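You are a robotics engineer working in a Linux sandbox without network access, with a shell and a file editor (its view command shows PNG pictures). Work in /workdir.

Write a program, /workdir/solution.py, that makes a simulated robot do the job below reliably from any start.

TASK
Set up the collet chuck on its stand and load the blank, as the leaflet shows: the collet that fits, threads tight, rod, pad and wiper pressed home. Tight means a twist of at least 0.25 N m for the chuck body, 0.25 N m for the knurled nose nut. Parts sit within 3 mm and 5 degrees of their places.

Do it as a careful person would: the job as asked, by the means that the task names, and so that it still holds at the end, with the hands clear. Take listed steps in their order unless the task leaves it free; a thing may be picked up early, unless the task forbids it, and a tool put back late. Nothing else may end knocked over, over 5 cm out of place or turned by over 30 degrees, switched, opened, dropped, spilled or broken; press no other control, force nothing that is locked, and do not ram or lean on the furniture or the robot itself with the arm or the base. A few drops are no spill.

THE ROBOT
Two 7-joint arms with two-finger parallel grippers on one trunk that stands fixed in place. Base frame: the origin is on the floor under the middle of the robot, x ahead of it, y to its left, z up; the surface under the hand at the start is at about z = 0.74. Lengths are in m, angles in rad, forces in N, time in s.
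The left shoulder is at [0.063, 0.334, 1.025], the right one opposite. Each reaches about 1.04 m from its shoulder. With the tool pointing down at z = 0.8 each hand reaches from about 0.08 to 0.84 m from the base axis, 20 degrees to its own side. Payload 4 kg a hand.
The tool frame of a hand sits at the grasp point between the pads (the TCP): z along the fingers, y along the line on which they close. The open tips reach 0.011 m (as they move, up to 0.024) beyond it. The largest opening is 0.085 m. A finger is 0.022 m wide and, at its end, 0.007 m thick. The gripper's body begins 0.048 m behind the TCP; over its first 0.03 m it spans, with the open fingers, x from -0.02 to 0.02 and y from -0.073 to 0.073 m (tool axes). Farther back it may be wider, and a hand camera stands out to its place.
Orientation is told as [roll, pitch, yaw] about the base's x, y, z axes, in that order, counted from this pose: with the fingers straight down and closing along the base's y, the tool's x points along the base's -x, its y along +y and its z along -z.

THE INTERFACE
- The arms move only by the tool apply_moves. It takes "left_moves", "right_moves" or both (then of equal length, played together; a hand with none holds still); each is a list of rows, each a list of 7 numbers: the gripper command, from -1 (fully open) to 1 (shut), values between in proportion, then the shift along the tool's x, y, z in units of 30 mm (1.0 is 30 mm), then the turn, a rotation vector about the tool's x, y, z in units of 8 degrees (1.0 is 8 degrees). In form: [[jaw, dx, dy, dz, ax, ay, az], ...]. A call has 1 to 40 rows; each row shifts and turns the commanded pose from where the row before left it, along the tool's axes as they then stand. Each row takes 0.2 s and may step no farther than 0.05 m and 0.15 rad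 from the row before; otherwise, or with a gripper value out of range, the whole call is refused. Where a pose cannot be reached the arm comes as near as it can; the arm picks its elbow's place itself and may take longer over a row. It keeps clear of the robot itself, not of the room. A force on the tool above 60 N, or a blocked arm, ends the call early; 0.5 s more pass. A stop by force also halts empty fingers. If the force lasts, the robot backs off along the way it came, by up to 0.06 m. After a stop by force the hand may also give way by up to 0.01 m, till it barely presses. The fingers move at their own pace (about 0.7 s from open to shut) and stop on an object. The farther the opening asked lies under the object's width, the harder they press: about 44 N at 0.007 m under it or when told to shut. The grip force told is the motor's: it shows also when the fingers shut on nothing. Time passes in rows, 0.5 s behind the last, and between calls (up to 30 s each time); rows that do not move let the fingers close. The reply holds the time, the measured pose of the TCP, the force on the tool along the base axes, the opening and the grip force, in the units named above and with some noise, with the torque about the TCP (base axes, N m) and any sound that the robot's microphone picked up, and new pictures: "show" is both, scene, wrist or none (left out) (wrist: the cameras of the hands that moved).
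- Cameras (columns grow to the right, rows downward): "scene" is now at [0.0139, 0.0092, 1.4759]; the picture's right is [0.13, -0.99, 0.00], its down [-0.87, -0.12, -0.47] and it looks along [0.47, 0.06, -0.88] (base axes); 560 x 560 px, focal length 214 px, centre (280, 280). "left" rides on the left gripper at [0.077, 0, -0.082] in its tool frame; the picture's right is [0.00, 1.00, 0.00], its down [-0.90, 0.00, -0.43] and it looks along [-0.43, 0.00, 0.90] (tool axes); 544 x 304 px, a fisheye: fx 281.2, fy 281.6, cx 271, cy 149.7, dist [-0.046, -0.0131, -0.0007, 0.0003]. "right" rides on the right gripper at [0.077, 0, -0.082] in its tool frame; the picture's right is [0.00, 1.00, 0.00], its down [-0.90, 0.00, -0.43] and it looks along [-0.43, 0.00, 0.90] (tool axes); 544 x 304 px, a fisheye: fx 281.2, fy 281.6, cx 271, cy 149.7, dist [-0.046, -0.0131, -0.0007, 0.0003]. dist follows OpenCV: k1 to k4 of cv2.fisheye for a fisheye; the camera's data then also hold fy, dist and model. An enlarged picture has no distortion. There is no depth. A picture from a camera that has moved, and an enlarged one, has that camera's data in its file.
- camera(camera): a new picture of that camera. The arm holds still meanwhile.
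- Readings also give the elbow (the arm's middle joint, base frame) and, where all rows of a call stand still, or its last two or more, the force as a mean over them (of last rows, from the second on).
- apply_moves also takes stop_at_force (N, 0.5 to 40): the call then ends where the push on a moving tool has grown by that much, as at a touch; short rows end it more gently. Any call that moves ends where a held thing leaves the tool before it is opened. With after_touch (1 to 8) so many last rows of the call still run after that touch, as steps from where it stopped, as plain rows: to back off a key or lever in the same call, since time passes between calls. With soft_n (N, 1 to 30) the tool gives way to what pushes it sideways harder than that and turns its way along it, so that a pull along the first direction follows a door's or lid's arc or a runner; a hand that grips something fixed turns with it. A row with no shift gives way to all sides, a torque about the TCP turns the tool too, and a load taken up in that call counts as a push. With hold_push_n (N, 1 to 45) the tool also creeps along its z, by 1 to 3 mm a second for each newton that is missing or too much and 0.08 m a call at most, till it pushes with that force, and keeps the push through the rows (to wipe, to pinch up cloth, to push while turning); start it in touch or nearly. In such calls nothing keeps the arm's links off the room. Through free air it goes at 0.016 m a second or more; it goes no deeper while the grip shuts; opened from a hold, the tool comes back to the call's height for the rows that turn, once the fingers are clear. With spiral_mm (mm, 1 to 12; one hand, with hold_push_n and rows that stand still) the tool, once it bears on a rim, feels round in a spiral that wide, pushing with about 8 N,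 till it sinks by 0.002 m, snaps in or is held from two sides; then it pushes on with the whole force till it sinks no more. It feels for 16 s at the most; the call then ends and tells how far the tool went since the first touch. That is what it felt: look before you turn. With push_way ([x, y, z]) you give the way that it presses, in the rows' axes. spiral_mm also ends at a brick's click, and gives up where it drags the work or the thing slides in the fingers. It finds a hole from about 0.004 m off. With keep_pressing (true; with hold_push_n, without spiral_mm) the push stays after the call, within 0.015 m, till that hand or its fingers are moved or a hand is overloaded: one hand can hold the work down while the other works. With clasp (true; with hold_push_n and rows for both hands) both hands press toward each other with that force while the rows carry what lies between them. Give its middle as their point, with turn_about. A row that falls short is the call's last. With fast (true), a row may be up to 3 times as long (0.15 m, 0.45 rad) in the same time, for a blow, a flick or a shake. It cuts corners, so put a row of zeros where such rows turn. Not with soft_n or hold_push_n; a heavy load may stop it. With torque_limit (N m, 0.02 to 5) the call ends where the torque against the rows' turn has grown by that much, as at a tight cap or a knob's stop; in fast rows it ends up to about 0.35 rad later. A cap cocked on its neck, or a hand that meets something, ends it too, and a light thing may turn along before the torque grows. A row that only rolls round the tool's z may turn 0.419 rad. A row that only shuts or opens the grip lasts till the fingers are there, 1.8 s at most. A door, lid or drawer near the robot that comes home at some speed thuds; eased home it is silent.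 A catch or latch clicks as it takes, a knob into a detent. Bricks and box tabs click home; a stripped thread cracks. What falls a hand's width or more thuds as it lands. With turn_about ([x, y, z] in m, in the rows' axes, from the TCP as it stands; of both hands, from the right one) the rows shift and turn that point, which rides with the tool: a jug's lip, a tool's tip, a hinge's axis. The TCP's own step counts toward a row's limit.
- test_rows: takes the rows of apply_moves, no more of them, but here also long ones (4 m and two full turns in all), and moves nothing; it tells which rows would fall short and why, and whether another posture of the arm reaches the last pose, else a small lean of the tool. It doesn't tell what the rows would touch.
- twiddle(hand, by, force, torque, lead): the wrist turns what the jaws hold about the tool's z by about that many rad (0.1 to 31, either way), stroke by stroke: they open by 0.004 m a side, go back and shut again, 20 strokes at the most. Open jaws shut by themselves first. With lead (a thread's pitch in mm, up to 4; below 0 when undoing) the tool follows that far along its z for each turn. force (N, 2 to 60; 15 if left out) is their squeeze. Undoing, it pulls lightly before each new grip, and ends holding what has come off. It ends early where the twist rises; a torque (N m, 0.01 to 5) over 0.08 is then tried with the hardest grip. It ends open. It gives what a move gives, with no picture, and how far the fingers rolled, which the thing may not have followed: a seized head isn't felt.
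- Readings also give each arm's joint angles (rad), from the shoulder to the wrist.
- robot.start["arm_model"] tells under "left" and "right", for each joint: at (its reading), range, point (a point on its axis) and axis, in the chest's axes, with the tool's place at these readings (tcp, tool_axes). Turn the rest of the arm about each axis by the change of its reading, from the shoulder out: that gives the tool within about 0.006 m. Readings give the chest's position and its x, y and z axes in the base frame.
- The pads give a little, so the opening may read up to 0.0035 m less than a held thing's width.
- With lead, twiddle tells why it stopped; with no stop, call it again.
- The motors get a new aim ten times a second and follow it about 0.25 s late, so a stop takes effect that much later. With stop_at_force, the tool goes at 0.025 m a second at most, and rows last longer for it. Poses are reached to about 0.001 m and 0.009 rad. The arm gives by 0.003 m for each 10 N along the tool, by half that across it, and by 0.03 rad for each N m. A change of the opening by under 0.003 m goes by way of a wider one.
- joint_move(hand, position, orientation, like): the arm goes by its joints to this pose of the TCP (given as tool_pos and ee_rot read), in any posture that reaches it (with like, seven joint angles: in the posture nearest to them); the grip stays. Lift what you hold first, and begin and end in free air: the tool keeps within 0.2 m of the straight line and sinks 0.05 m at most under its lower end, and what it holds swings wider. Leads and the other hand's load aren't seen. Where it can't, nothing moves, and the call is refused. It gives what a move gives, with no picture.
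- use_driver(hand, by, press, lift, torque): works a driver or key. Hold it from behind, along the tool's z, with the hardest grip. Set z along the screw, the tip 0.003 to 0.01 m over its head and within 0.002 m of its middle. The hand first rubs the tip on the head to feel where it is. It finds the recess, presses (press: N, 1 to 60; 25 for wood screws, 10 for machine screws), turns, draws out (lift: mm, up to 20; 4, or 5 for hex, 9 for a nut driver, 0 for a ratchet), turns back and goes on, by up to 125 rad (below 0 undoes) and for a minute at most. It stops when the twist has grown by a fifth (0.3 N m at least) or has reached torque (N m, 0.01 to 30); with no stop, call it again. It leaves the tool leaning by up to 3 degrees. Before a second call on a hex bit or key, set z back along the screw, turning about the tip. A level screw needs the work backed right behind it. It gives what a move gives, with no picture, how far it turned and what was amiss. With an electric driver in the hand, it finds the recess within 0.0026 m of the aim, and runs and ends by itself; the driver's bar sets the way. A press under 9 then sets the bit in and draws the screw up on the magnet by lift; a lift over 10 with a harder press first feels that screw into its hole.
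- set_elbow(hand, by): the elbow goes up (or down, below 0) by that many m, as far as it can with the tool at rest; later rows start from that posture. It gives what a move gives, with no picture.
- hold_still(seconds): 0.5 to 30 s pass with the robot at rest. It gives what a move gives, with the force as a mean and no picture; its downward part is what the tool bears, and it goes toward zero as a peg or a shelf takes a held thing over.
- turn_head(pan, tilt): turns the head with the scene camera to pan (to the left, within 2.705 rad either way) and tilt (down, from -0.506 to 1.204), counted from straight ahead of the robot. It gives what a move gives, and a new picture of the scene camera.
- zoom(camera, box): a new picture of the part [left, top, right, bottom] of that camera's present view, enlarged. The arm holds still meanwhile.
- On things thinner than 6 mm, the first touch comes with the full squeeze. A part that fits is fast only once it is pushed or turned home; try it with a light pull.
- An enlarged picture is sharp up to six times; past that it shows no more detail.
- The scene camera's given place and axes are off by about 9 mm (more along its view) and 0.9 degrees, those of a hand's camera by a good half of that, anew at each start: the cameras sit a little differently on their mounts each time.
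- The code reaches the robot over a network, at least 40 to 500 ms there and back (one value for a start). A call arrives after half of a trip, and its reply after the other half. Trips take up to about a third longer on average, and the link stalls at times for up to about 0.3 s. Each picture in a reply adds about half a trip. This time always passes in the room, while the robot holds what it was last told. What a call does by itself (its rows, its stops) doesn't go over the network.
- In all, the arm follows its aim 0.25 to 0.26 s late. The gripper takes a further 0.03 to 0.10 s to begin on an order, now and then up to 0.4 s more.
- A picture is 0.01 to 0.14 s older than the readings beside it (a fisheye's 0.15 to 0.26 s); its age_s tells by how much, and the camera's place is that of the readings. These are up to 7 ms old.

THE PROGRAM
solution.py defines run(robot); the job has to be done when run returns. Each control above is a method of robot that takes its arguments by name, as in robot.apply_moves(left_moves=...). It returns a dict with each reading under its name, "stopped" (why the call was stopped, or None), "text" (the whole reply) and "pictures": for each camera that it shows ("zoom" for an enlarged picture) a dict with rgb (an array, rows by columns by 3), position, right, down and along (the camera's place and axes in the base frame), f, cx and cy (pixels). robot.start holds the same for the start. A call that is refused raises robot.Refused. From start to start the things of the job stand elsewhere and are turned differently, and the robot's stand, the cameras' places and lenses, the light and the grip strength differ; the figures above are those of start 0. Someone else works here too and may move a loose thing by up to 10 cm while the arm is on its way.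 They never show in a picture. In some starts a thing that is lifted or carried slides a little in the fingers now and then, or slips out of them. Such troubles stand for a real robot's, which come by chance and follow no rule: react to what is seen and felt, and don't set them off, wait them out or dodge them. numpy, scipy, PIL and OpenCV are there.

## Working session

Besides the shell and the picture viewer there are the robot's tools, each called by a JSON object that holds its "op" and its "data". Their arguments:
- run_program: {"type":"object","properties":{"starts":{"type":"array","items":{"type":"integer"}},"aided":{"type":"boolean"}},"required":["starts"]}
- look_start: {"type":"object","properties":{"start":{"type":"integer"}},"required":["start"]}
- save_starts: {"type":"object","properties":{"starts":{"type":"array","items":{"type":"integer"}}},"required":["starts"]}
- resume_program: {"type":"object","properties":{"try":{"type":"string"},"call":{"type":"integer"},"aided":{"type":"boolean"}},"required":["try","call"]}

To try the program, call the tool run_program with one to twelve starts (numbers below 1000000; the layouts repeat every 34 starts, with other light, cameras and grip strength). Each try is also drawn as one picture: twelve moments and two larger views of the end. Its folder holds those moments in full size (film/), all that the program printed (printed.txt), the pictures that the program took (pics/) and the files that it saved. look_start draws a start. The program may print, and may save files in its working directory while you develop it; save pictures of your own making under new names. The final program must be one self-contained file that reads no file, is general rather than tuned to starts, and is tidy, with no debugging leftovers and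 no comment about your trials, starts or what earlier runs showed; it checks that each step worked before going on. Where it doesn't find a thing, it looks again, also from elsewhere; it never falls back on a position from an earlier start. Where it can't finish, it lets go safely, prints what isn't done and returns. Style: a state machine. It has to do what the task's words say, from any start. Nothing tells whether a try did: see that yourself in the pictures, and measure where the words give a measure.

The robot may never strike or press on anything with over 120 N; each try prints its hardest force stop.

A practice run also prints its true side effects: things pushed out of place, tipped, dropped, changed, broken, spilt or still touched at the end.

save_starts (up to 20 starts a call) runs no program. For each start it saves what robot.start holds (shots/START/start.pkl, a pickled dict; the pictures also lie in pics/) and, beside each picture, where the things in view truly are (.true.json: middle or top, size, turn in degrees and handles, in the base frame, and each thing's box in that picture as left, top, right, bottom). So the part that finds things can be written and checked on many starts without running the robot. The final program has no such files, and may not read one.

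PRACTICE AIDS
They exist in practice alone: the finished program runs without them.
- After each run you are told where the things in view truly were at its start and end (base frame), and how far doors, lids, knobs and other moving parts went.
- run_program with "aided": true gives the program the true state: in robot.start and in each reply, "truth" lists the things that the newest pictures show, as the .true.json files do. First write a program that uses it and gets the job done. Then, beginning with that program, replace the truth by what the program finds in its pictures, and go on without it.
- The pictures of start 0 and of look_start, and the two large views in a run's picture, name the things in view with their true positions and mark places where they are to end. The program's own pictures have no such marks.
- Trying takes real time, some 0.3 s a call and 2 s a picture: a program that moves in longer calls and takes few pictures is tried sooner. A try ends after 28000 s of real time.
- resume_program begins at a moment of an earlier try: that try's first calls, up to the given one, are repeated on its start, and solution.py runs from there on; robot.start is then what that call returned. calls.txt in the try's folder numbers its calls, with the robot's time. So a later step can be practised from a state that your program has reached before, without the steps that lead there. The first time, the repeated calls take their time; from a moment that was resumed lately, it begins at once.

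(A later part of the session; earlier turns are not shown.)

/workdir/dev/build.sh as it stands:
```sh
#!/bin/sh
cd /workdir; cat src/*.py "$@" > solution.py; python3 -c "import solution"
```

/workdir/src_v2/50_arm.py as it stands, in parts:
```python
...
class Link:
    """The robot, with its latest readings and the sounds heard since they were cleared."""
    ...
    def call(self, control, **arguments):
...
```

{"op": "run_program", "data": {"starts": [14,15,16,17,18,19,20,21], "aided": true}}

```text
start 14: the program ran to its end; ended at 3883 s after 559 calls; force stops 0; side effects: none; picture: runs/016_start14/film.png
truly, at the start (base frame, m): blue spacer ring middle [0.747, 0.272, 0.745], turned 15.0 degrees; red band collet middle [0.421, -0.136, 0.761], turned -155.0 degrees; slim sleeve blank middle [0.542, -0.163, 0.775], turned 90.0 degrees; bronze thrust ring middle [0.541, 0.367, 0.744], turned -170.0 degrees; stop rod middle [0.683, 0.167, 0.762], turned 143.0 degrees; brass stop pad middle [0.47, 0.261, 0.747], turned -67.0 degrees; chuck body middle [0.67, -0.001, 0.771], turned 150.0 degrees; knurled nose nut middle [0.477, -0.305, 0.758], turned 128.0 degrees; orange wiper ring middle [0.647, -0.306, 0.747], turned -18.0 degrees; green band collet middle [0.56, -0.26, 0.761], turned -90.0 degrees; stop rod holder middle [0.56, 0.08, 0.749], turned -90.0 degrees
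truly, at the end (base frame, m): blue spacer ring middle [0.595, -0.09, 0.785], turned -19.0 degrees; red band collet middle [0.596, -0.09, 0.848], turned -151.0 degrees; slim sleeve blank middle [0.596, -0.09, 0.871], turned 115.0 degrees; bronze thrust ring middle [0.596, -0.09, 0.868], turned 123.0 degrees; stop rod middle [0.595, -0.09, 0.81], turned 120.0 degrees; brass stop pad middle [0.595, -0.09, 0.829], turned -95.0 degrees; chuck body middle [0.595, -0.09, 0.821], turned 127.0 degrees; knurled nose nut middle [0.595, -0.09, 0.861], turned 108.0 degrees; orange wiper ring middle [0.595, -0.09, 0.881], turned 5.0 degrees; tee-handle hex key middle [0.59, 0.815, 0.795], turned 0.0 degrees; key holder middle [0.59, 0.815, 0.762], turned -90.0 degrees
PICK: the red band collet is not where it was
The chuck is set up and the blank is loaded.

start 15: the program ran to its end; ended at 932 s after 411 calls; force stops 0; side effects: none; picture: runs/016_start15/film.png
truly, at the start (base frame, m): blue spacer ring middle [0.662, 0.333, 0.745], turned -166.0 degrees; red band collet middle [0.411, -0.044, 0.761], turned -20.0 degrees; slim sleeve blank middle [0.517, 0.046, 0.775], turned 134.0 degrees; bronze thrust ring middle [0.594, 0.196, 0.744], turned 137.0 degrees; stop rod middle [0.682, 0.089, 0.762], turned -83.0 degrees; brass stop pad middle [0.472, 0.094, 0.747], turned 150.0 degrees; chuck body middle [0.387, 0.29, 0.771], turned -99.0 degrees; knurled nose nut middle [0.673, -0.001, 0.758], turned 175.0 degrees; orange wiper ring middle [0.595, -0.185, 0.747], turned 174.0 degrees; green band collet middle [0.56, -0.06, 0.761], turned -90.0 degrees; stop rod holder middle [0.56, 0.28, 0.749], turned -90.0 degrees
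truly, at the end (base frame, m): blue spacer ring middle [0.595, 0.109, 0.785], turned 175.0 degrees; red band collet middle [0.595, 0.11, 0.848], turned 4.0 degrees; slim sleeve blank middle [0.596, 0.11, 0.871], turned 148.0 degrees; bronze thrust ring middle [0.595, 0.11, 0.868], turned 130.0 degrees; stop rod middle [0.595, 0.11, 0.81], turned -84.0 degrees; brass stop pad middle [0.595, 0.11, 0.829], turned -128.0 degrees; chuck body middle [0.595, 0.11, 0.821], turned -123.0 degrees; knurled nose nut middle [0.595, 0.11, 0.861], turned 166.0 degrees; orange wiper ring middle [0.595, 0.11, 0.881], turned -126.0 degrees
ALIGN: the left hand did not arrive: stopped in row 8 (left hand): the held thing left the tool; the commanded pose is now the measured one
INSPECT: the brass stop pad has left the fingers
ALIGN: the left hand did not arrive: stopped in row 20 (left hand): the held thing left the tool; the commanded pose is now the measured one
The chuck is set up and the blank is loaded.

start 16: the program ran to its end; ended at 952 s after 410 calls; force stops 0; side effects: none; picture: runs/016_start16/film.png
truly, at the start (base frame, m): blue spacer ring middle [0.658, 0.481, 0.745], turned 35.0 degrees; red band collet middle [0.728, -0.171, 0.761], turned 50.0 degrees; slim sleeve blank middle [0.821, -0.19, 0.775], turned -55.0 degrees; bronze thrust ring middle [0.43, 0.281, 0.744], turned -44.0 degrees; stop rod middle [0.529, 0.246, 0.762], turned -159.0 degrees; brass stop pad middle [0.729, 0.302, 0.747], turned -109.0 degrees; chuck body middle [0.579, 0.175, 0.771], turned 64.0 degrees; knurled nose nut middle [0.686, 0.003, 0.758], turned -12.0 degrees; orange wiper ring middle [0.478, -0.046, 0.747], turned 120.0 degrees; green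 band collet middle [0.61, -0.06, 0.761], turned -90.0 degrees; stop rod holder middle [0.61, 0.28, 0.749], turned -90.0 degrees
truly, at the end (base frame, m): blue spacer ring middle [0.646, 0.11, 0.785], turned 0.0 degrees; red band collet middle [0.645, 0.11, 0.848], turned 94.0 degrees; slim sleeve blank middle [0.645, 0.11, 0.872], turned 4.0 degrees; bronze thrust ring middle [0.645, 0.11, 0.868], turned -57.0 degrees; stop rod middle [0.645, 0.11, 0.81], turned -169.0 degrees; brass stop pad middle [0.645, 0.11, 0.829], turned -128.0 degrees; chuck body middle [0.645, 0.11, 0.821], turned 51.0 degrees; knurled nose nut middle [0.645, 0.11, 0.861], turned -22.0 degrees; orange wiper ring middle [0.645, 0.11, 0.881], turned -46.0 degrees
ALIGN: the left hand did not arrive: stopped in row 17 (left hand): the held thing left the tool; the commanded pose is now the measured one
The chuck is set up and the blank is loaded.

start 17: the program ran to its end; ended at 746 s after 336 calls; force stops 0; side effects: none; picture: runs/016_start17/film.png
truly, at the start (base frame, m): blue spacer ring middle [0.443, -0.004, 0.745], turned -67.0 degrees; red band collet middle [0.58, -0.041, 0.761], turned 34.0 degrees; slim sleeve blank middle [0.638, -0.126, 0.775], turned 62.0 degrees; bronze thrust ring middle [0.561, 0.488, 0.744], turned 168.0 degrees; stop rod middle [0.725, 0.18, 0.762], turned -142.0 degrees; brass stop pad middle [0.638, 0.17, 0.747], turned 85.0 degrees; chuck body middle [0.619, 0.373, 0.771], turned 53.0 degrees; knurled nose nut middle [0.561, -0.214, 0.758], turned -21.0 degrees; orange wiper ring middle [0.707, -0.21, 0.747], turned -15.0 degrees; green band collet middle [0.56, -0.11, 0.761], turned -90.0 degrees; stop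 rod holder middle [0.56, 0.23, 0.749], turned -90.0 degrees; chuck leaflet middle [0.871, 0.036, 0.873], turned -92.0 degrees
truly, at the end (base frame, m): blue spacer ring middle [0.596, 0.06, 0.785], turned -52.0 degrees; red band collet middle [0.595, 0.06, 0.848], turned 43.0 degrees; slim sleeve blank middle [0.595, 0.06, 0.871], turned 77.0 degrees; bronze thrust ring middle [0.595, 0.06, 0.868], turned 124.0 degrees; stop rod middle [0.595, 0.06, 0.81], turned -156.0 degrees; brass stop pad middle [0.595, 0.06, 0.829], turned 73.0 degrees; chuck body middle [0.595, 0.06, 0.821], turned 13.0 degrees; knurled nose nut middle [0.595, 0.06, 0.861], turned -13.0 degrees; orange wiper ring middle [0.595, 0.06, 0.881], turned 12.0 degrees
The chuck is set up and the blank is loaded.

start 18: the program ran to its end; ended at 904 s after 414 calls; force stops 0; side effects: none; picture: runs/016_start18/film.png
truly, at the start (base frame, m): blue spacer ring middle [0.696, 0.003, 0.745], turned 168.0 degrees; red band collet middle [0.577, -0.345, 0.761], turned 138.0 degrees; slim sleeve blank middle [0.488, -0.348, 0.775], turned -22.0 degrees; bronze thrust ring middle [0.724, 0.224, 0.744], turned 145.0 degrees; stop rod middle [0.478, -0.192, 0.762], turned -174.0 degrees; brass stop pad middle [0.605, 0.215, 0.747], turned -83.0 degrees; chuck body middle [0.469, 0.349, 0.771], turned 84.0 degrees; knurled nose nut middle [0.643, -0.2, 0.758], turned 115.0 degrees; orange wiper ring middle [0.678, -0.09, 0.747], turned -115.0 degrees; stop rod holder middle [0.56, 0.08, 0.749], turned -90.0 degrees; green band collet middle [0.56, -0.26, 0.761], turned -90.0 degrees
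truly, at the end (base frame, m): blue spacer ring middle [0.596, -0.09, 0.785], turned 135.0 degrees; red band collet middle [0.595, -0.09, 0.848], turned 164.0 degrees; slim sleeve blank middle [0.595, -0.09, 0.871], turned 2.0 degrees; bronze thrust ring middle [0.595, -0.091, 0.868], turned 97.0 degrees; stop rod middle [0.595, -0.09, 0.81], turned -168.0 degrees; brass stop pad middle [0.595, -0.09, 0.829], turned -109.0 degrees; chuck body middle [0.595, -0.09, 0.821], turned 22.0 degrees; knurled nose nut middle [0.595, -0.09, 0.861], turned 113.0 degrees; orange wiper ring middle [0.595, -0.09, 0.881], turned -111.0 degrees; tee-handle hex key middle [0.59, 0.815, 0.795], turned 0.0 degrees; key holder middle [0.59, 0.815, 0.762], turned -90.0 degrees
PICK: the blue spacer ring is not where it was
The chuck is set up and the blank is loaded.

start 19: the program ran to its end; ended at 3137 s after 452 calls; force stops 0; side effects: none; picture: runs/016_start19/film.png
truly, at the start (base frame, m): blue spacer ring middle [0.684, 0.052, 0.745], turned -120.0 degrees; red band collet middle [0.698, -0.028, 0.761], turned 9.0 degrees; slim sleeve blank middle [0.744, -0.346, 0.775], turned -57.0 degrees; bronze thrust ring middle [0.644, 0.25, 0.744], turned 158.0 degrees; stop rod middle [0.536, -0.041, 0.762], turned 164.0 degrees; brass stop pad middle [0.607, 0.111, 0.747], turned -48.0 degrees; chuck body middle [0.619, 0.432, 0.771], turned 173.0 degrees; knurled nose nut middle [0.639, -0.15, 0.758], turned 121.0 degrees; orange wiper ring middle [0.539, -0.229, 0.747], turned 32.0 degrees; green band collet middle [0.56, -0.16, 0.761], turned -90.0 degrees; stop rod holder middle [0.56, 0.18, 0.749], turned -90.0 degrees
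truly, at the end (base frame, m): blue spacer ring middle [0.595, 0.009, 0.785], turned -128.0 degrees; red band collet middle [0.594, 0.01, 0.848], turned 10.0 degrees; slim sleeve blank middle [0.594, 0.01, 0.871], turned -28.0 degrees; bronze thrust ring middle [0.594, 0.01, 0.868], turned 128.0 degrees; stop rod middle [0.595, 0.01, 0.81], turned 171.0 degrees; brass stop pad middle [0.595, 0.01, 0.829], turned -58.0 degrees; chuck body middle [0.595, 0.01, 0.821], turned 119.0 degrees; knurled nose nut middle [0.595, 0.01, 0.861], turned 94.0 degrees; orange wiper ring middle [0.595, 0.01, 0.881], turned 53.0 degrees
PICK: the knurled nose nut is not where it was
The chuck is set up and the blank is loaded.

start 20: the program ran to its end; ended at 901 s after 357 calls; force stops 0; side effects: none; picture: runs/016_start20/film.png
truly, at the start (base frame, m): blue spacer ring middle [0.65, 0.157, 0.745], turned 179.0 degrees; red band collet middle [0.668, -0.359, 0.761], turned 50.0 degrees; slim sleeve blank middle [0.715, -0.141, 0.775], turned 38.0 degrees; bronze thrust ring middle [0.472, 0.166, 0.744], turned -38.0 degrees; stop rod middle [0.633, 0.249, 0.762], turned -154.0 degrees; brass stop pad middle [0.506, 0.083, 0.747], turned -7.0 degrees; chuck body middle [0.505, 0.021, 0.771], turned 13.0 degrees; knurled nose nut middle [0.648, -0.068, 0.758], turned 124.0 degrees; orange wiper ring middle [0.483, -0.148, 0.747], turned -73.0 degrees; green band collet middle [0.56, -0.16, 0.761], turned -90.0 degrees; stop rod holder middle [0.56, 0.18, 0.749], turned -90.0 degrees
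truly, at the end (base frame, m): blue spacer ring middle [0.596, 0.01, 0.785], turned 165.0 degrees; red band collet middle [0.595, 0.01, 0.848], turned 76.0 degrees; slim sleeve blank middle [0.595, 0.01, 0.871], turned 38.0 degrees; bronze thrust ring middle [0.595, 0.011, 0.868], turned -56.0 degrees; stop rod middle [0.595, 0.01, 0.81], turned -177.0 degrees; brass stop pad middle [0.595, 0.01, 0.829], turned -9.0 degrees; chuck body middle [0.595, 0.01, 0.821], turned 8.0 degrees; knurled nose nut middle [0.595, 0.01, 0.861], turned 114.0 degrees; orange wiper ring middle [0.595, 0.01, 0.881], turned -66.0 degrees
ALIGN: the sleeve blank has turned in the fingers
ALIGN: the right hand did not arrive: stopped in row 13 (right hand): the held thing left the tool; the commanded pose is now the measured one
The chuck is set up and the blank is loaded.

start 21: the program ran to its end; ended at 910 s after 371 calls; force stops 0; side effects: none; picture: runs/016_start21/film.png
truly, at the start (base frame, m): blue spacer ring middle [0.516, 0.509, 0.745], turned -99.0 degrees; red band collet middle [0.468, -0.183, 0.761], turned 172.0 degrees; slim sleeve blank middle [0.792, -0.169, 0.775], turned -115.0 degrees; bronze thrust ring middle [0.69, 0.317, 0.744], turned 25.0 degrees; stop rod middle [0.653, -0.004, 0.762], turned -65.0 degrees; brass stop pad middle [0.603, 0.42, 0.747], turned -138.0 degrees; chuck body middle [0.695, 0.148, 0.771], turned 100.0 degrees; knurled nose nut middle [0.638, -0.124, 0.758], turned -76.0 degrees; orange wiper ring middle [0.678, -0.237, 0.747], turned -35.0 degrees; green band collet middle [0.56, -0.06, 0.761], turned -90.0 degrees; stop rod holder middle [0.56, 0.28, 0.749], turned -90.0 degrees
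truly, at the end (base frame, m): blue spacer ring middle [0.595, 0.11, 0.785], turned -142.0 degrees; red band collet middle [0.595, 0.111, 0.848], turned -164.0 degrees; slim sleeve blank middle [0.595, 0.111, 0.871], turned -69.0 degrees; bronze thrust ring middle [0.594, 0.111, 0.868], turned 3.0 degrees; brass stop pad middle [0.595, 0.11, 0.829], turned -172.0 degrees; chuck body middle [0.595, 0.11, 0.821], turned 84.0 degrees; knurled nose nut middle [0.595, 0.11, 0.861], turned -96.0 degrees; orange wiper ring middle [0.595, 0.11, 0.881], turned 16.0 degrees
The chuck is set up and the blank is loaded.
```

```bash
cd /workdir; for s in 14 19; do echo == $s; grep -n -B12 -A3 "TROUBLE" runs/016_start$s/log.txt | cut -c1-190; grep -E "examine" runs/016_start$s/log.txt | cut -c1-130 | head -60; done
```

```text
== 14
268-  #218 1378.8 l apply1 p [595.8 -91.   98.2] spin 3.4 lean 0.014 F [-0.2 -0.2 -0.8] w 69.4
269-  #219 1380.6 l apply5 p [595.2 -90.  147.1] spin 3.4 lean 0.014 F [ 0.6 -0.7  0.8] w 69.4
270-== VERIFY chuck body (call 219) cpu 37
271-  #220 1382.1 l apply4 p [595.3 -91.6 158. ] spin 3.4 lean 0.005 F [ 0.   0.6 -0.2] w 85.3
272-    @221 fit chuck body 0.66 [595.  -90.2  80.6] tilt 0.2 tool [ -1.2  -1.3 108.4] | T [595. -90.  81.] tilt 0 yaw 127.0
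273-== NEXT_STEP chuck body (call 221) cpu 37
274-== LOCATE red band collet (call 221) cpu 37
275-  #222 1386.8 l apply9 p [ 417.7 -137.5  169. ] spin 3.3 lean 0.004 F [-0.1 -0.8  0. ] w 85.3
276-== PICK red band collet (call 223) cpu 39
277-      MOVED red band collet [0.421, -0.136, 0.761] [0.403, -0.222, 0.761] 0
278-  #224 1391.6 l apply8 p [ 422.5 -136.8   99.5] spin 3.3 lean 0.004 F [-0.8  0.1 -0.3] w 59.1
279-    @225 fit and collet 0.01 [ 419.5 -142.8   20.5] tilt 0.0 tool [ 3.7  5.9 99.5] | T [ 403. -222.   21.] tilt 0 yaw -154.0
280:!! TROUBLE the red band collet is not where it was | T [ 403. -222.   21.] tilt 0 yaw -154.0
281-== RECOVER red band collet (call 225) cpu 41
282-  #226 1392.9 l apply1 p [ 422.4 -136.8   99.5] spin 3.3 lean 0.004 F [-0.3  0.  -0.3] w 59.1
283-  #227 1394.6 l apply5 p [ 423.1 -138.9  149.4] spin 3.3 lean 0.004 F [ 0.2  0.8 -1. ] w 59.1
    @233 examine [ 419.9 -138.5] 0.08 [ 406.2 -167.2   19.8] tilt 76.5 | T [ 403. -222.   21.] tilt 0 yaw -154.0 cpu 18
    @241 examine [ 402.8 -222. ] 0.77 [ 402.4 -222.1   20.6] tilt 0.0 | T [ 403. -222.   21.] tilt 0 yaw -154.0 cpu 2
== 19
353-  #277 1146.7 l apply5 p [592.6  10.5 194.4] spin 2.8 lean 0.004 F [ 0.4  0.  -0.6] w 59.2
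354-== VERIFY bronze thrust ring (call 277) cpu 56
355-  #278 1148.3 l apply4 p [593.7  10.6 211.1] spin 2.8 lean 0.003 F [ 0.1 -0.6  0.4] w 85.2
356-    @279 fit hrust ring 0.86 [593.6  10.  129.1] tilt 0.1 tool [ 0.2  0.4 86.5] | T [594.  10. 128.] tilt 0 yaw 133.0
357-== NEXT_STEP bronze thrust ring (call 279) cpu 56
358-== LOCATE knurled nose nut (call 279) cpu 56
359-  #280 1156.3 l apply24 p [329.9 580.5 298.4] spin 2.8 lean 0.005 F [ 0.2 -1.3 -0.9] w 85.2 J [-0.3  0.2  0.6  1.7 -0.1  1.3 -0.2]
360-  #281 1161.6 r apply22 p [ 641.8 -149.   167.3] spin 3.5 lean 0.003 F [-0.9  0.7 -0.4] w 85.0 J [ 0.4  0.8  0.3  1.1 -0.2  1.3 -0.2]
361-== PICK knurled nose nut (call 282) cpu 59
362-      MOVED knurled nose nut [0.639, -0.15, 0.758] [0.627, -0.224, 0.758] 0
363-  #283 1166.5 r apply8 p [ 638.5 -151.7   78.1] spin 3.5 lean 0.003 F [ 0.8  0.  -0.6] w 74.2
364-    @284 fit d nose nut 0.07 [ 638.2 -155.8   17.4] tilt 0.0 tool [-0.2  4.2 78.2] | T [ 627. -224.   18.] tilt 0 yaw 109.0
365:!! TROUBLE the knurled nose nut is not where it was | T [ 627. -224.   18.] tilt 0 yaw 109.0
366-== RECOVER knurled nose nut (call 284) cpu 61
367-  #285 1168.1 r apply1 p [ 638.5 -151.7   78. ] spin 3.5 lean 0.003 F [ 0.1 -0.2 -0.9] w 74.2
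368-  #286 1169.9 r apply5 p [ 638.1 -151.   128.2] spin 3.4 lean 0.005 F [ 0.3 -0.8  1.1] w 74.2
    @292 examine [ 641.5 -149.5] 0.14 [ 637.6 -180.2   30.9] tilt 73.9 | T [ 627. -224.   18.] tilt 0 yaw 109.0 cpu 19
    @300 examine [ 626.3 -224.7] 0.73 [ 627.5 -224.7   17.9] tilt 0.0 | T [ 627. -224.   18.] tilt 0 yaw 109.0 cpu 3
```

```bash
cd /workdir && for s in 14 19; do echo == $s; awk '/^  #/{ if ($2-t>40) print "GAP",$0; t=$2} /^==/{print}' runs/016_start$s/log.txt | grep -B1 -A1 -E "GAP|SCREW" | cut -c1-330 | head -24; done; grep -E "^==" runs/016_start14/log.txt | awk '{print $2,$3,$4}' | uniq -c | tail -50 | tr '\n' ';'
```

```text
== 14
== INSERT chuck body (call 138) cpu 34
== SCREW chuck body (call 144) cpu 34
GAP   #148 389.3 l twidd0 p [594.4 -90.4  96.9] spin 1.9 lean 0.005 F [ 0.2 -0.1  0.1] w 68.2 fingers rolled: 6.283 strokes: 6 J [ 0.7  1.1  0.2  0.7 -0.2  1.3 -1.2]
GAP   #149 434.1 l twidd0 p [597.  -92.4  97.7] spin 4.0 lean 0.009 F [0.6 0.5 0.4] w 68.2 fingers rolled: 6.283 strokes: 6 J [ 0.6  1.1 -0.2  0.7  0.2  1.4  0.8]
== VERIFY chuck body (call 153) cpu 34
== SCREW chuck body (call 155) cpu 35
GAP   #165 564.2 l twidd0 p [595. -89.  96.] spin 3.9 lean 0.003 F [-0.5  0.8 -0.8] w 67.6 fingers rolled: 6.283 strokes: 6 J [ 0.6  1.1 -0.2  0.7  0.2  1.3  0.7]
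GAP   #167 649.3 l twidd0 p [595.  -91.8  98.9] spin 3.9 lean 0.022 F [-0.5 -0.4  0.7] w 68.7 fingers rolled: 6.283 strokes: 5 J [ 0.6  1.1 -0.2  0.6  0.1  1.4  0.7]
GAP   #168 691.7 l twidd0 p [546.8 -89.7  96.6] spin 4.9 lean 0.014 F [-0.4  0.5 -0.8] w 0.1 fingers rolled: 1.501 strokes: 3 stopped: the grip shut on nothing J [ 0.6  1.  -0.3  0.9  0.3  1.2  1.6]
== VERIFY chuck body (call 173) cpu 35
== SCREW chuck body (call 175) cpu 35
GAP   #182 758.1 l twidd0 p [595.4 -88.2  97. ] spin 4.8 lean 0.006 F [0.5 0.9 0.3] w 68.3 fingers rolled: 6.283 strokes: 5 J [ 0.6  1.1 -0.3  0.7  0.3  1.3  1.6]
GAP   #183 800.4 l twidd0 p [596.  -91.5 100.9] spin 3.3 lean 0.007 F [ 0.6 -1.   0.9] w 68.8 fingers rolled: 4.73 strokes: 4 stopped: the twist at the wrist rose to the torque asked for J [ 0.7  1.1 -0.1  0.7  0.1  1.4  0.1]
GAP   #184 846.5 l twidd0 p [596.1 -90.7 104.2] spin 3.3 lean 0.009 F [ 0.4 -0.4  0.6] w 68.5 fingers rolled: 6.283 strokes: 5 J [ 0.7  1.1 -0.   0.7  0.   1.4  0.1]
GAP   #185 891.5 l twidd0 p [593.6 -89.3 105.2] spin 3.2 lean 0.006 F [ 0.  -0.5 -0.9] w 68.5 fingers rolled: 6.283 strokes: 6 J [ 0.7  1.1 -0.   0.7  0.   1.4  0.1]
GAP   #186 940.6 l twidd0 p [593.8 -91.  106.3] spin 5.4 lean 0.005 F [-0.1 -0.8  0.4] w 67.7 fingers rolled: 6.283 strokes: 7 J [ 0.6  1.1 -0.4  0.7  0.4  1.4  2.1]
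== VERIFY chuck body (call 190) cpu 36
== SCREW chuck body (call 192) cpu 36
GAP   #200 1070.9 l twidd0 p [593.9 -91.5  94.4] spin 3.9 lean 0.004 F [-0.9 -0.3  0.2] w 67.4 fingers rolled: 6.283 strokes: 5 J [ 0.6  1.1 -0.2  0.7  0.2  1.3  0.7]
GAP   #203 1168.9 l twidd0 p [594.4 -94.4  99.9] spin 4.5 lean 0.009 F [ 0.2 -0.2 -1.3] w 67.6 fingers rolled: 6.283 strokes: 6 J [ 0.6  1.1 -0.3  0.7  0.2  1.4  1.3]
GAP   #205 1231.7 l twidd0 p [595.  -92.2 106.4] spin 4.1 lean 0.013 F [ 0.6  0.5 -0.5] w 68.4 fingers rolled: 6.283 strokes: 6 J [ 0.6  1.1 -0.2  0.7  0.2  1.4  0.9]
== VERIFY chuck body (call 208) cpu 36
== SCREW chuck body (call 210) cpu 37
GAP   #215 1329.5 l twidd0 p [594.4 -95.6  98.5] spin 4.4 lean 0.006 F [0.5 0.4 0.4] w 67.4 fingers rolled: 6.283 strokes: 6 J [ 0.5  1.2 -0.6  0.7  0.5  1.4  1.1]
== 19
== INSERT chuck body (call 126) cpu 37
== SCREW chuck body (call 131) cpu 37
GAP   #135 368.0 l twidd0 p [595.7   6.3  96.9] spin 0.9 lean 0.017 F [0.  0.3 0.2] w 67.7 fingers rolled: 2.897 strokes: 6 stopped: the twist at the wrist rose to the torque asked for J [ 0.7  1.   0.5  1.1 -0.4  1.2 -2. ]
GAP   #136 417.0 l twidd0 p [565.5 -30.2  98.7] spin 4.0 lean 0.021 F [ 0.9 -0.4  0.4] w 0.0 fingers rolled: 4.119 strokes: 3 stopped: the grip shut on nothing J [ 0.5  0.9 -0.3  1.1  0.2  1.1  0.8]
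== VERIFY chuck body (call 140) cpu 38
== SCREW chuck body (call 142) cpu 38
GAP   #150 512.9 l twidd0 p [598.6   7.3  96.9] spin 3.8 lean 0.019 F [-0.1 -0.1  0.5] w 68.7 fingers rolled: 6.283 strokes: 6 J [ 0.4  1.  -0.3  1.   0.2  1.2  0.6]
GAP   #152 590.4 l twidd0 p [590.6   9.5 105.8] spin 5.9 lean 0.020 F [ 0.3  0.7 -0.6] w 68.5 fingers rolled: 6.283 strokes: 6 J [ 0.3  1.  -0.7  1.1  0.6  1.2  2.4]
GAP   #153 639.2 l twidd0 p [595.   10.8 108.2] spin 3.9 lean 0.012 F [-0.7 -0.8  0.3] w 67.8 fingers rolled: 4.259 strokes: 5 stopped: the twist at the wrist rose to the torque asked for J [ 0.4  0.9 -0.2  1.1  0.2  1.2  0.6]
GAP   #154 682.9 l twidd0 p [594.5  10.5 109.8] spin 3.9 lean 0.009 F [-0.6  0.6 -0.3] w 68.7 fingers rolled: 6.283 strokes: 6 J [ 0.4  0.9 -0.2  1.1  0.2  1.2  0.6]
GAP   #155 728.1 l twidd0 p [595.3   9.5 114.9] spin 3.6 lean 0.013 F [0.  0.6 0.6] w 68.7 fingers rolled: 6.039 strokes: 5 stopped: the twist at the wrist rose to the torque asked for J [ 0.5  0.9 -0.1  1.1  0.1  1.2  0.4]
== VERIFY chuck body (call 157) cpu 38
== SCREW chuck body (call 159) cpu 39
GAP   #170 833.3 l twidd0 p [596.5   8.   97.6] spin 3.6 lean 0.013 F [-0.5 -0.7 -0.1] w 68.5 fingers rolled: 6.266 strokes: 6 stopped: the twist at the wrist rose to the torque asked for J [ 0.5  0.9 -0.1  1.   0.1  1.2  0.3]
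GAP   #172 926.6 l twidd0 p [595.9  11.3 105.6] spin 4.6 lean 0.029 F [ 0.3 -0.1  0.2] w 69.0 fingers rolled: 6.283 strokes: 6 J [ 0.4  1.  -0.4  1.   0.3  1.2  1.3]
== VERIFY chuck body (call 176) cpu 39
--
== INSERT knurled nose nut (call 313) cpu 90
== SCREW knurled nose nut (call 321) cpu 90
== VERIFY knurled nose nut (call 330) cpu 91
== SCREW knurled nose nut (call 332) cpu 91
== VERIFY knurled nose nut (call 344) cpu 92
== SCREW knurled nose nut (call 346) cpu 92
GAP   #351 1799.3 r twidd0 p [595.1   4.9 135.6] spin 5.5 lean 0.009 F [-0.1  0.6  0.3] w 73.1 fingers rolled: 6.283 strokes: 4 J [ 0.7  0.9  0.4  1.  -0.3  1.3 -2.2]
      1 INSPECT sleeve blank;      1 ALIGN sleeve blank;      1 INSERT sleeve blank;      1 VERIFY sleeve blank;      1 PRESS sleeve blank;      1 VERIFY sleeve blank;      1 NEXT_STEP sleeve blank;      1 LOCATE bronze thrust;      1 PICK bronze thrust;      1 INSPECT bronze thrust;      1 SET_DOWN bronze thrust;      1 LOCATE bronze thrust;      1 PICK bronze thrust;      1 INSPECT bronze thrust;      1 ALIGN bronze thrust;      1 INSERT bronze thrust;      1 VERIFY bronze thrust;      1 NEXT_STEP bronze thrust;      1 LOCATE knurled nose;      1 PICK knurled nose;      1 INSPECT knurled nose;      1 ALIGN knurled nose;      1 INSERT knurled nose;      1 SCREW knurled nose;      1 VERIFY knurled nose;      1 SCREW knurled nose;      1 VERIFY knurled nose;      1 SCREW knurled nose;      1 VERIFY knurled nose;      1 SCREW knurled nose;      1 VERIFY knurled nose;      1 SCREW knurled nose;      1 VERIFY knurled nose;      1 SCREW knurled nose;      1 VERIFY knurled nose;      1 SCREW knurled nose;      1 VERIFY knurled nose;      1 SCREW knurled nose;      1 VERIFY knurled nose;      1 NEXT_STEP knurled nose;      1 LOCATE orange wiper;      1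 PICK orange wiper;      1 INSPECT orange wiper;      1 ALIGN orange wiper;      1 INSERT orange wiper;      1 VERIFY orange wiper;      1 PRESS orange wiper;      1 VERIFY orange wiper;      1 NEXT_STEP orange wiper;      1 WITHDRAW (call 558);
```

```bash
cd /workdir && sed -n '/== ALIGN chuck body/,/== NEXT_STEP chuck/p' runs/016_start14/log.txt | sed 's/ J \[.*//; s/fingers rolled/rolled/; s/the twist at the wrist rose to//' | cut -c1-175 | head -90; grep twid runs/016_start17/log.txt | sed 's/ J \[.*//; s/fingers rolled/rolled/; s/the twist at the wrist rose to//' | cut -c1-175
```

```text
== ALIGN chuck body (call 130) cpu 33
  #131 231.6 l apply21 p [594.6 -89.7 159.9] spin 1.9 lean 0.006 F [-1.1  0.2 -4.9] w 53.5
    @132 fit chuck body 0.72 [595.  -89.4 148.1] tilt 0.1 tool [ 0.2 -0.  42.8] | T [596. -89. 149.] tilt 0 yaw 140.0
    @132 fit chuck body 0.71 [594.9 -89.5 148.1] tilt 0.1 tool [ 0.2 -0.  42.8] | T [596. -89. 149.] tilt 0 yaw 140.0
    @132 fit chuck body 0.71 [594.8 -89.5 148.1] tilt 0.3 tool [-0.1 -0.  42.8] | T [596. -89. 149.] tilt 0 yaw 140.0
    @133 fit stand 0.59 [594.7 -90.4  -0.3] tilt 0.0 tool [ -1.2   1.  160.2] 
  #134 234.0 l apply3 p [594.7 -91.4 140.6] spin 1.9 lean 0.006 F [-0.1 -0.5 -5.4] w 53.5
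  #135 235.1 l apply2 p [594.9 -90.2 142.9] spin 1.9 lean 0.006 F [ 0.1 -0.7 -4.8] w 53.5
  #136 236.2 l apply2 p [593.8 -90.  142.2] spin 1.9 lean 0.007 F [-0.3  0.6 -4.7] w 53.5
  #137 237.3 l apply2 p [594.  -91.1 141.1] spin 1.9 lean 0.012 F [-0.4  0.2 -5.7] w 53.5
  #138 238.3 l apply2 p [594.2 -90.8 141.2] spin 1.9 lean 0.005 F [-0.4 -0.6 -4.6] w 53.5
== INSERT chuck body (call 138) cpu 34
  #139 239.7 l apply3 stop_at_f=7.0 p [594.7 -91.1 133.1] spin 1.9 lean 0.005 F [-0.4  0.2 -4.8] w 53.5
  #140 241.1 l apply3 stop_at_f=7.2 p [594.6 -89.9 124.9] spin 1.9 lean 0.004 F [ 0.4 -0.2 -5.6] w 53.5
  #141 242.3 l apply3 stop_at_f=8.0 p [594.  -91.1 117. ] spin 1.9 lean 0.005 F [-0.3 -0.4 -5.1] w 53.5
  #142 243.6 l apply3 stop_at_f=7.5 p [594.5 -91.4 108.5] spin 1.9 lean 0.004 F [ 0.6 -0.2 -5.1] w 53.5
  #143 244.9 l apply3 stop_at_f=7.5 p [594.4 -90.5 103.2] spin 1.9 lean 0.005 F [-0.3  0.3 -1.4] w 53.5
  #144 246.0 l apply3 stop_at_f=3.8000000000000003 p [594.4 -90.5 103.3] spin 1.9 lean 0.004 F [-0.6 -0.4 -4.5] w 53.5 stopped in row 2 (left hand): the force on the tool chan
== SCREW chuck body (call 144) cpu 34
  #145 268.8 l twidd0 p [596.  -90.4 100.2] spin 5.1 lean 0.005 F [-0.4 -0.4  0.1] w 68.2 rolled: 6.283 strokes: 3
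  #146 301.3 l twidd0 p [594.5 -89.3  97.6] spin 5.1 lean 0.006 F [-0.8  0.1  0.5] w 68.2 rolled: 6.283 strokes: 3
  #147 333.9 l twidd0 p [595.3 -89.7  94.5] spin 5.1 lean 0.008 F [0.6 0.3 0.5] w 68.2 rolled: 6.283 strokes: 3
  #148 389.3 l twidd0 p [594.4 -90.4  96.9] spin 1.9 lean 0.005 F [ 0.2 -0.1  0.1] w 68.2 rolled: 6.283 strokes: 6
  #149 434.1 l twidd0 p [597.  -92.4  97.7] spin 4.0 lean 0.009 F [0.6 0.5 0.4] w 68.2 rolled: 6.283 strokes: 6
  #150 463.1 l twidd0 p [595.4 -92.1  97.6] spin 3.8 lean 0.010 F [ 0.6 -0.2  0.8] w 67.5 rolled: 2.548 strokes: 4 stopped:  the torque asked for
  #151 502.6 l twidd0 p [594.5 -92.7 100.3] spin 3.8 lean 0.006 F [ 0.7 -0.7  1. ] w 68.8 rolled: 6.283 strokes: 4
  #152 504.1 l apply1 p [594.5 -92.7 100.3] spin 3.8 lean 0.006 F [0.1 0.3 0. ] w 70.5
  #153 505.8 l apply5 p [595.4 -93.  150.3] spin 3.8 lean 0.006 F [-0.1 -0.1  0. ] w 70.5
== VERIFY chuck body (call 153) cpu 34
  #154 507.3 l apply4 p [594.5 -90.2 156.8] spin 3.8 lean 0.004 F [-0.4 -0.6 -1.2] w 85.1
    @155 fit chuck body 0.64 [594.8 -90.4  81. ] tilt 0.2 tool [  0.   -0.6 106.8] | T [595. -90.  81.] tilt 0 yaw 130.0
== SCREW chuck body (call 155) cpu 35
  #156 508.9 l apply1 p [594.6 -90.1 156.8] spin 3.8 lean 0.004 F [0.2 0.9 0.1] w 70.6
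  #157 510.4 l apply4 p [594.9 -91.1 142.1] spin 3.8 lean 0.003 F [ 0.1 -0.6  0.3] w 70.6
  #158 512.5 l apply7 p [594.9 -89.8  92.2] spin 3.8 lean 0.004 F [-0.2  0.2  0.2] w 70.6
  #159 513.5 l apply2 p [595.  -89.9  92.7] spin 3.8 lean 0.005 F [ 0.5 -0.4 -0.1] w 70.6
  #160 514.6 l apply2 p [594.1 -91.3  91.7] spin 3.8 lean 0.003 F [0.  0.5 0. ] w 70.6
  #161 515.7 l apply2 p [594.4 -90.   91.7] spin 3.8 lean 0.003 F [-0.7  0.7 -0.1] w 70.6
  #162 516.8 l apply2 p [594.3 -90.   91.6] spin 3.8 lean 0.003 F [-0.4  0.5 -0.4] w 70.6
  #163 517.9 l apply2 p [595.6 -90.9  92.6] spin 3.8 lean 0.004 F [-0.7  0.2  0.5] w 70.6
  #164 519.0 l apply2 p [594.6 -90.2  92.2] spin 3.8 lean 0.004 F [ 0.   0.3 -0.2] w 70.6
  #165 564.2 l twidd0 p [595. -89.  96.] spin 3.9 lean 0.003 F [-0.5  0.8 -0.8] w 67.6 rolled: 6.283 strokes: 6
  #166 602.8 l twidd0 p [593.6 -89.   99.1] spin 3.9 lean 0.007 F [-0.3  0.7 -0.3] w 68.7 rolled: 6.283 strokes: 4
  #167 649.3 l twidd0 p [595.  -91.8  98.9] spin 3.9 lean 0.022 F [-0.5 -0.4  0.7] w 68.7 rolled: 6.283 strokes: 5
  #168 691.7 l twidd0 p [546.8 -89.7  96.6] spin 4.9 lean 0.014 F [-0.4  0.5 -0.8] w 0.1 rolled: 1.501 strokes: 3 stopped: the grip shut on nothing
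  #169 693.8 l twidd0 p [546.9 -89.7  96.6] spin 4.9 lean 0.014 F [-0.1 -0.4 -0.1] w 0.1 rolled: 0.0 strokes: 0 stopped: the jaws are shut, and hold nothing
  #170 696.0 l twidd0 p [546.9 -89.7  96.6] spin 4.9 lean 0.014 F [-0.7  0.5 -0.5] w 0.1 rolled: 0.0 strokes: 0 stopped: the jaws are shut, and hold nothing
  #171 698.2 l twidd0 p [546.9 -89.7  96.6] spin 4.9 lean 0.014 F [ 0.1  0.7 -0.4] w 0.1 rolled: 0.0 strokes: 0 stopped: the jaws are shut, and hold nothing
  #172 699.7 l apply1 p [545.9 -90.4  96.5] spin 4.9 lean 0.014 F [-1.8 -1.2 -1.4] w 70.3
  #173 701.4 l apply5 p [547.5 -89.3 146.6] spin 4.9 lean 0.012 F [0.4 0.7 0.4] w 70.3
== VERIFY chuck body (call 173) cpu 35
  #174 703.2 l apply5 p [593.8 -90.8 156.7] spin 4.9 lean 0.000 F [ 0.2 -0.2 -0.4] w 85.5
    @175 fit chuck body 0.62 [594.3 -90.7  81.5] tilt 0.2 tool [ -0.5  -0.2 106.2] | T [595. -90.  81.] tilt 0 yaw 128.0
== SCREW chuck body (call 175) cpu 35
  #176 704.8 l apply1 p [593.8 -90.7 157. ] spin 4.9 lean 0.000 F [-0.2 -0.4  0. ] w 70.5
  #177 706.3 l apply4 p [594.7 -90.  142.5] spin 4.9 lean 0.000 F [0.9 0.4 0.6] w 70.5
  #178 708.2 l apply6 p [594.8 -89.7  92.6] spin 4.9 lean 0.000 F [ 0.1 -0.4  0. ] w 70.5
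  #179 709.3 l apply2 p [594.7 -91.2  92.4] spin 4.9 lean 0.000 F [ 0.   0.6 -0.9] w 70.5
  #180 710.4 l apply2 p [594.7 -91.1  92.6] spin 4.9 lean 0.000 F [-0.2  0.9  0.7] w 70.5
  #181 711.5 l apply2 p [594.7 -90.1  92.6] spin 4.8 lean 0.000 F [-0.6  0.8 -0.7] w 70.5
  #182 758.1 l twidd0 p [595.4 -88.2  97. ] spin 4.8 lean 0.006 F [0.5 0.9 0.3] w 68.3 rolled: 6.283 strokes: 5
  #183 800.4 l twidd0 p [596.  -91.5 100.9] spin 3.3 lean 0.007 F [ 0.6 -1.   0.9] w 68.8 rolled: 4.73 strokes: 4 stopped:  the torque asked for
  #184 846.5 l twidd0 p [596.1 -90.7 104.2] spin 3.3 lean 0.009 F [ 0.4 -0.4  0.6] w 68.5 rolled: 6.283 strokes: 5
  #185 891.5 l twidd0 p [593.6 -89.3 105.2] spin 3.2 lean 0.006 F [ 0.  -0.5 -0.9] w 68.5 rolled: 6.283 strokes: 6
  #186 940.6 l twidd0 p [593.8 -91.  106.3] spin 5.4 lean 0.005 F [-0.1 -0.8  0.4] w 67.7 rolled: 6.283 strokes: 7
  #187 979.5 l twidd0 p [596.7 -90.5 110.6] spin 5.4 lean 0.015 F [0.  0.6 0.7] w 68.5 rolled: 6.283 strokes: 3
  #188 1013.7 l twidd0 p [594.6 -89.6 111.2] spin 3.6 lean 0.008 F [ 0.6  0.  -0.5] w 68.5 rolled: 0.925 strokes: 4 stopped:  the torque asked for
  #189 1015.0 l apply1 p [594.6 -89.6 111.2] spin 3.6 lean 0.008 F [ 0.   0.4 -0.4] w 70.5
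  #190 1016.7 l apply5 p [594.8 -89.5 160.9] spin 3.6 lean 0.008 F [0.9 0.1 0.5] w 70.5
== VERIFY chuck body (call 190) cpu 36
  #191 1018.2 l apply4 p [594.  -90.5 157. ] spin 3.6 lean 0.002 F [0.7 0.2 0.6] w 85.2
    @192 fit chuck body 0.67 [594.7 -90.4  81.1] tilt 0.2 tool [  0.2  -1.  106.9] | T [595. -90.  81.] tilt 0 yaw 127.0
== SCREW chuck body (call 192) cpu 36
  #193 1019.8 l apply1 p [594.  -90.5 156.9] spin 3.6 lean 0.002 F [-0.6 -0.1 -0.9] w 70.4
  #194 1021.3 l apply4 p [594.7 -90.  142.2] spin 3.6 lean 0.002 F [-0.4  0.6 -1. ] w 70.4
  #195 1023.4 l apply7 p [595.3 -91.1  92.9] spin 3.6 lean 0.002 F [0.2 0.7 0.3] w 70.4
  #196 1024.5 l apply2 p [595.2 -90.3  92.9] spin 3.6 lean 0.008 F [-0.2 -0.5  0.2] w 70.4
  #197 1025.6 l apply2 p [594.7 -90.5  90.8] spin 3.6 lean 0.002 F [ 0.7 -0.5 -0.1] w 70.4
  #198 1026.7 l apply2 p [594.8 -90.2  93. ] spin 3.6 lean 0.002 F [ 0.   0.3 -0.2] w 70.4
  #199 1027.8 l apply2 p [594.5 -90.8  92.2] spin 3.6 lean 0.009 F [-0.5 -0.4 -0.1] w 70.4
  #200 1070.9 l twidd0 p [593.9 -91.5  94.4] spin 3.9 lean 0.004 F [-0.9 -0.3  0.2] w 67.4 rolled: 6.283 strokes: 5
  #201 1108.7 l twidd0 p [596.5 -91.9  98.3] spin 3.9 lean 0.006 F [-0.5 -0.2 -0.1] w 68.6 rolled: 6.283 strokes: 4
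  #202 1122.3 l twidd0 p [594.4 -92.   98.2] spin 4.3 lean 0.009 F [-0.1 -0.5 -0.1] w 68.6 rolled: 0.244 strokes: 2 stopped:  the torque asked for
  #203 1168.9 l twidd0 p [594.4 -94.4  99.9] spin 4.5 lean 0.009 F [ 0.2 -0.2 -1.3] w 67.6 rolled: 6.283 strokes: 6
  #204 1183.8 l twidd0 p [595.4 -89.9 102. ] spin 4.1 lean 0.009 F [ 0.1 -0.1 -0.5] w 68.4 rolled: 0.628 strokes: 2 stopped:  the torque asked for
  #205 1231.7 l twidd0 p [595.  -92.2 106.4] spin 4.1 lean 0.013 F [ 0.6  0.5 -0.5] w 68.4 rolled: 6.283 strokes: 6
  #206 1267.2 l twidd0 p [594.9 -90.7 107.6] spin 4.1 lean 0.022 F [-0.7 -0.1 -0.5] w 68.4 rolled: 6.283 strokes: 4
  #207 1268.6 l apply1 p [594.8 -90.7 107.5] spin 4.1 lean 0.024 F [ 0.3 -0.4 -0.8] w 69.9
  #208 1270.3 l apply5 p [595.2 -90.6 157. ] spin 4.1 lean 0.022 F [-0.1  0.4  0.7] w 69.9
== VERIFY chuck body (call 208) cpu 36
  #150 247.6 l twidd0 p [594.6  60.2 102.1] spin 5.3 lean 0.011 F [-1.   0.3  0.7] w 68.3 rolled: 6.283 strokes: 3
  #151 279.5 l twidd0 p [595.3  60.7  99.1] spin 5.3 lean 0.011 F [-0.5 -0.3  0.9] w 68.3 rolled: 6.283 strokes: 3
  #152 311.7 l twidd0 p [595.4  61.2  95.8] spin 5.3 lean 0.017 F [-0.7 -0.3 -0.2] w 68.3 rolled: 6.283 strokes: 3
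  #153 325.0 l twidd0 p [595.1  60.2  95.8] spin 5.8 lean 0.010 F [-0.5 -0.2  0.4] w 67.6 rolled: 0.279 strokes: 2 stopped:  the torque asked for
  #154 337.4 l twidd0 p [595.4  60.2  96.3] spin 6.0 lean 0.008 F [0.6 0.  0.1] w 68.7 rolled: 0.017 strokes: 2 stopped:  the torque asked for
  #290 589.1 r twidd0 p [594.8  60.4 134.8] spin 4.2 lean 0.015 F [ 0.2  0.7 -0.6] w 72.4 rolled: 6.283 strokes: 4
  #291 622.1 r twidd0 p [595.3  60.4 134. ] spin 4.2 lean 0.020 F [ 0.3 -0.3 -0.6] w 72.4 rolled: 6.283 strokes: 4
  #292 655.1 r twidd0 p [595.   60.5 133. ] spin 4.2 lean 0.033 F [0.9 0.4 0.7] w 72.4 rolled: 6.283 strokes: 4
  #293 668.7 r twidd0 p [596.   60.7 134.2] spin 4.6 lean 0.026 F [ 0.6  0.3 -1. ] w 72.4 rolled: 0.192 strokes: 2 stopped:  the torque asked for
  #294 680.5 r twidd0 p [595.   60.2 134.4] spin 4.7 lean 0.019 F [-0.4  0.2  0.2] w 72.4 rolled: 0.017 strokes: 2 stopped:  the torque asked for
```

```bash
cd /workdir && cat > dev/hc.py <<'E'


def run(robot):
    link=Link(robot); side=min(('left','right'),key=lambda s:robot.start[s+'_tool_pos'][2])
    def go(rows,**k): return link.call('apply_moves',**{side+'_moves':rows},**k)
    def yaw(r): return [(t['name'][-4:],t['yaw'],t['centre'][2]) for t in r.get('truth') or [] if t['name'][-4:] in('body',' nut')]
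    r=go([[1,0,0,0,0,0,0]]); print('force',r[side+'_finger_force'],r[side+'_width'],yaw(r))
    for way in (1,-1):
        out=[]
        for i in range(16):
            r=go([[1,0,0,0,0,0,way*.125*(1 if i<10 else 3)]]); out.append(r[side+'_moment'][2])
        print(out,yaw(r))
E
dev/build.sh dev/hc.py; grep -n "twid" runs/016_start19/log.txt | sed 's/ J \[.*//; s/fingers rolled/rolled/; s/the twist at the wrist rose to//' | cut -c1-175 | awk 'NR<8'; grep -A12 "== SCREW knurled" runs/016_start19/log.txt | head -10 | sed 's/ J \[.*//; s/fingers rolled/rolled/; s/the twist at the wrist rose to//'; for s in 15 16 18 20 21; do grep -c twid runs/016_start$s/log.txt; done
```

```text
170:  #132 251.7 l twidd0 p [594.7  10.2 101.2] spin 5.1 lean 0.012 F [0.  0.8 0. ] w 68.5 rolled: 6.283 strokes: 3
171:  #133 284.0 l twidd0 p [596.1  10.9  98.6] spin 5.1 lean 0.017 F [ 0.7  0.1 -0.4] w 68.5 rolled: 6.283 strokes: 3
172:  #134 316.3 l twidd0 p [595.5   9.1  94.9] spin 5.1 lean 0.019 F [-0.3  0.3 -0.5] w 68.5 rolled: 6.283 strokes: 3
173:  #135 368.0 l twidd0 p [595.7   6.3  96.9] spin 0.9 lean 0.017 F [0.  0.3 0.2] w 67.7 rolled: 2.897 strokes: 6 stopped:  the torque asked for
174:  #136 417.0 l twidd0 p [565.5 -30.2  98.7] spin 4.0 lean 0.021 F [ 0.9 -0.4  0.4] w 0.0 rolled: 4.119 strokes: 3 stopped: the grip shut on nothing
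175:  #137 419.2 l twidd0 p [565.5 -30.2  98.7] spin 4.0 lean 0.021 F [-0.2  0.8 -0.6] w 0.0 rolled: 0.0 strokes: 0 stopped: the jaws are shut, and hold nothing
176:  #138 421.5 l twidd0 p [565.5 -30.2  98.7] spin 4.0 lean 0.021 F [-0.8  0.5 -1. ] w 0.0 rolled: 0.0 strokes: 0 stopped: the jaws are shut, and hold nothing
== SCREW knurled nose nut (call 321) cpu 90
  #322 1281.2 r twidd0 p [594.8   9.8 134.5] spin 3.7 lean 0.010 F [-0.7 -0.8  0. ] w 72.4 rolled: 6.283 strokes: 4
  #323 1314.4 r twidd0 p [595.9   9.7 133.3] spin 3.7 lean 0.017 F [-0.1  0.5  0.3] w 72.4 rolled: 6.283 strokes: 4
  #324 1347.5 r twidd0 p [595.3   9.4 132.8] spin 3.7 lean 0.034 F [ 0.1 -0.2  0.9] w 72.4 rolled: 6.283 strokes: 4
  #325 1385.3 r twidd0 p [597.2  10.3 136.7] spin 3.7 lean 0.040 F [-0.5  1.4  0.9] w 72.8 rolled: 6.283 strokes: 4
  #326 1423.7 r twidd0 p [595.5   9.1 141.5] spin 3.7 lean 0.058 F [0.8 1.4 0.7] w 72.8 rolled: 6.283 strokes: 4
  #327 1460.1 r twidd0 p [596.3   8.8 145.9] spin 3.7 lean 0.068 F [ 0.3 -0.2 -0.4] w 72.8 rolled: 6.283 strokes: 4
  #328 1496.9 r twidd0 p [596.7   8.  153. ] spin 3.6 lean 0.073 F [-0.2  0.4 -0.7] w 72.8 rolled: 6.283 strokes: 4
  #329 1498.4 r apply1 p [596.7   8.  153.1] spin 3.6 lean 0.073 F [ 0.1 -0.2 -0.6] w 73.9
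  #330 1500.2 r apply5 p [596.5   7.5 203.3] spin 3.6 lean 0.073 F [-1.  -0.7  0.6] w 73.9
10
10
10
10
10
```

{"op": "resume_program", "data": {"try": "016_start14", "call": 147, "aided": true}}

```text
start 14: the program ran to its end; ended at 364 s after 33 calls; force stops 0; side effects: ck body is still touched; picture: runs/017_start14/film.png
truly, at the start (base frame, m): blue spacer ring middle [0.747, 0.272, 0.745], turned 15.0 degrees; red band collet middle [0.421, -0.136, 0.761], turned -155.0 degrees; slim sleeve blank middle [0.542, -0.163, 0.775], turned 90.0 degrees; bronze thrust ring middle [0.541, 0.367, 0.744], turned -170.0 degrees; stop rod middle [0.683, 0.167, 0.762], turned 143.0 degrees; brass stop pad middle [0.47, 0.261, 0.747], turned -67.0 degrees; chuck body middle [0.67, -0.001, 0.771], turned 150.0 degrees; knurled nose nut middle [0.477, -0.305, 0.758], turned 128.0 degrees; orange wiper ring middle [0.647, -0.306, 0.747], turned -18.0 degrees; green band collet middle [0.56, -0.26, 0.761], turned -90.0 degrees; stop rod holder middle [0.56, 0.08, 0.749], turned -90.0 degrees
truly, at the end (base frame, m): blue spacer ring middle [0.595, -0.09, 0.785], turned -18.0 degrees; red band collet middle [0.421, -0.136, 0.761], turned -155.0 degrees; slim sleeve blank middle [0.542, -0.163, 0.775], turned 90.0 degrees; bronze thrust ring middle [0.541, 0.367, 0.744], turned -170.0 degrees; stop rod middle [0.595, -0.09, 0.81], turned 120.0 degrees; brass stop pad middle [0.595, -0.09, 0.829], turned -96.0 degrees; chuck body middle [0.595, -0.09, 0.821], turned 157.0 degrees; knurled nose nut middle [0.477, -0.305, 0.758], turned 128.0 degrees; orange wiper ring middle [0.647, -0.306, 0.747], turned -18.0 degrees; green band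 collet middle [0.56, -0.26, 0.761], turned -90.0 degrees; stop rod holder middle [0.56, 0.08, 0.749], turned -90.0 degrees; chuck leaflet middle [0.881, -0.087, 0.873], turned -93.0 degrees
force 22.2 0.0535 [('body', 142.0, 0.821), (' nut', 128.0, 0.758)]
[0.05, 0.03, -0.01, 0.15, 0.19, 0.19, 0.29, 0.28, 0.32, 0.41, 0.43, 0.32, 0.24, 0.14, 0.37, 0.45] [('body', 133.0, 0.821), (' nut', 128.0, 0.758)]
[0.22, -0.08, -0.13, -0.22, -0.39, -0.41, -0.39, -0.3, -0.21, -0.09, -0.06, -0.03, 0.01, 0.02, -0.01, -0.03] [('body', 157.0, 0.821), (' nut', 128.0, 0.758)]
```

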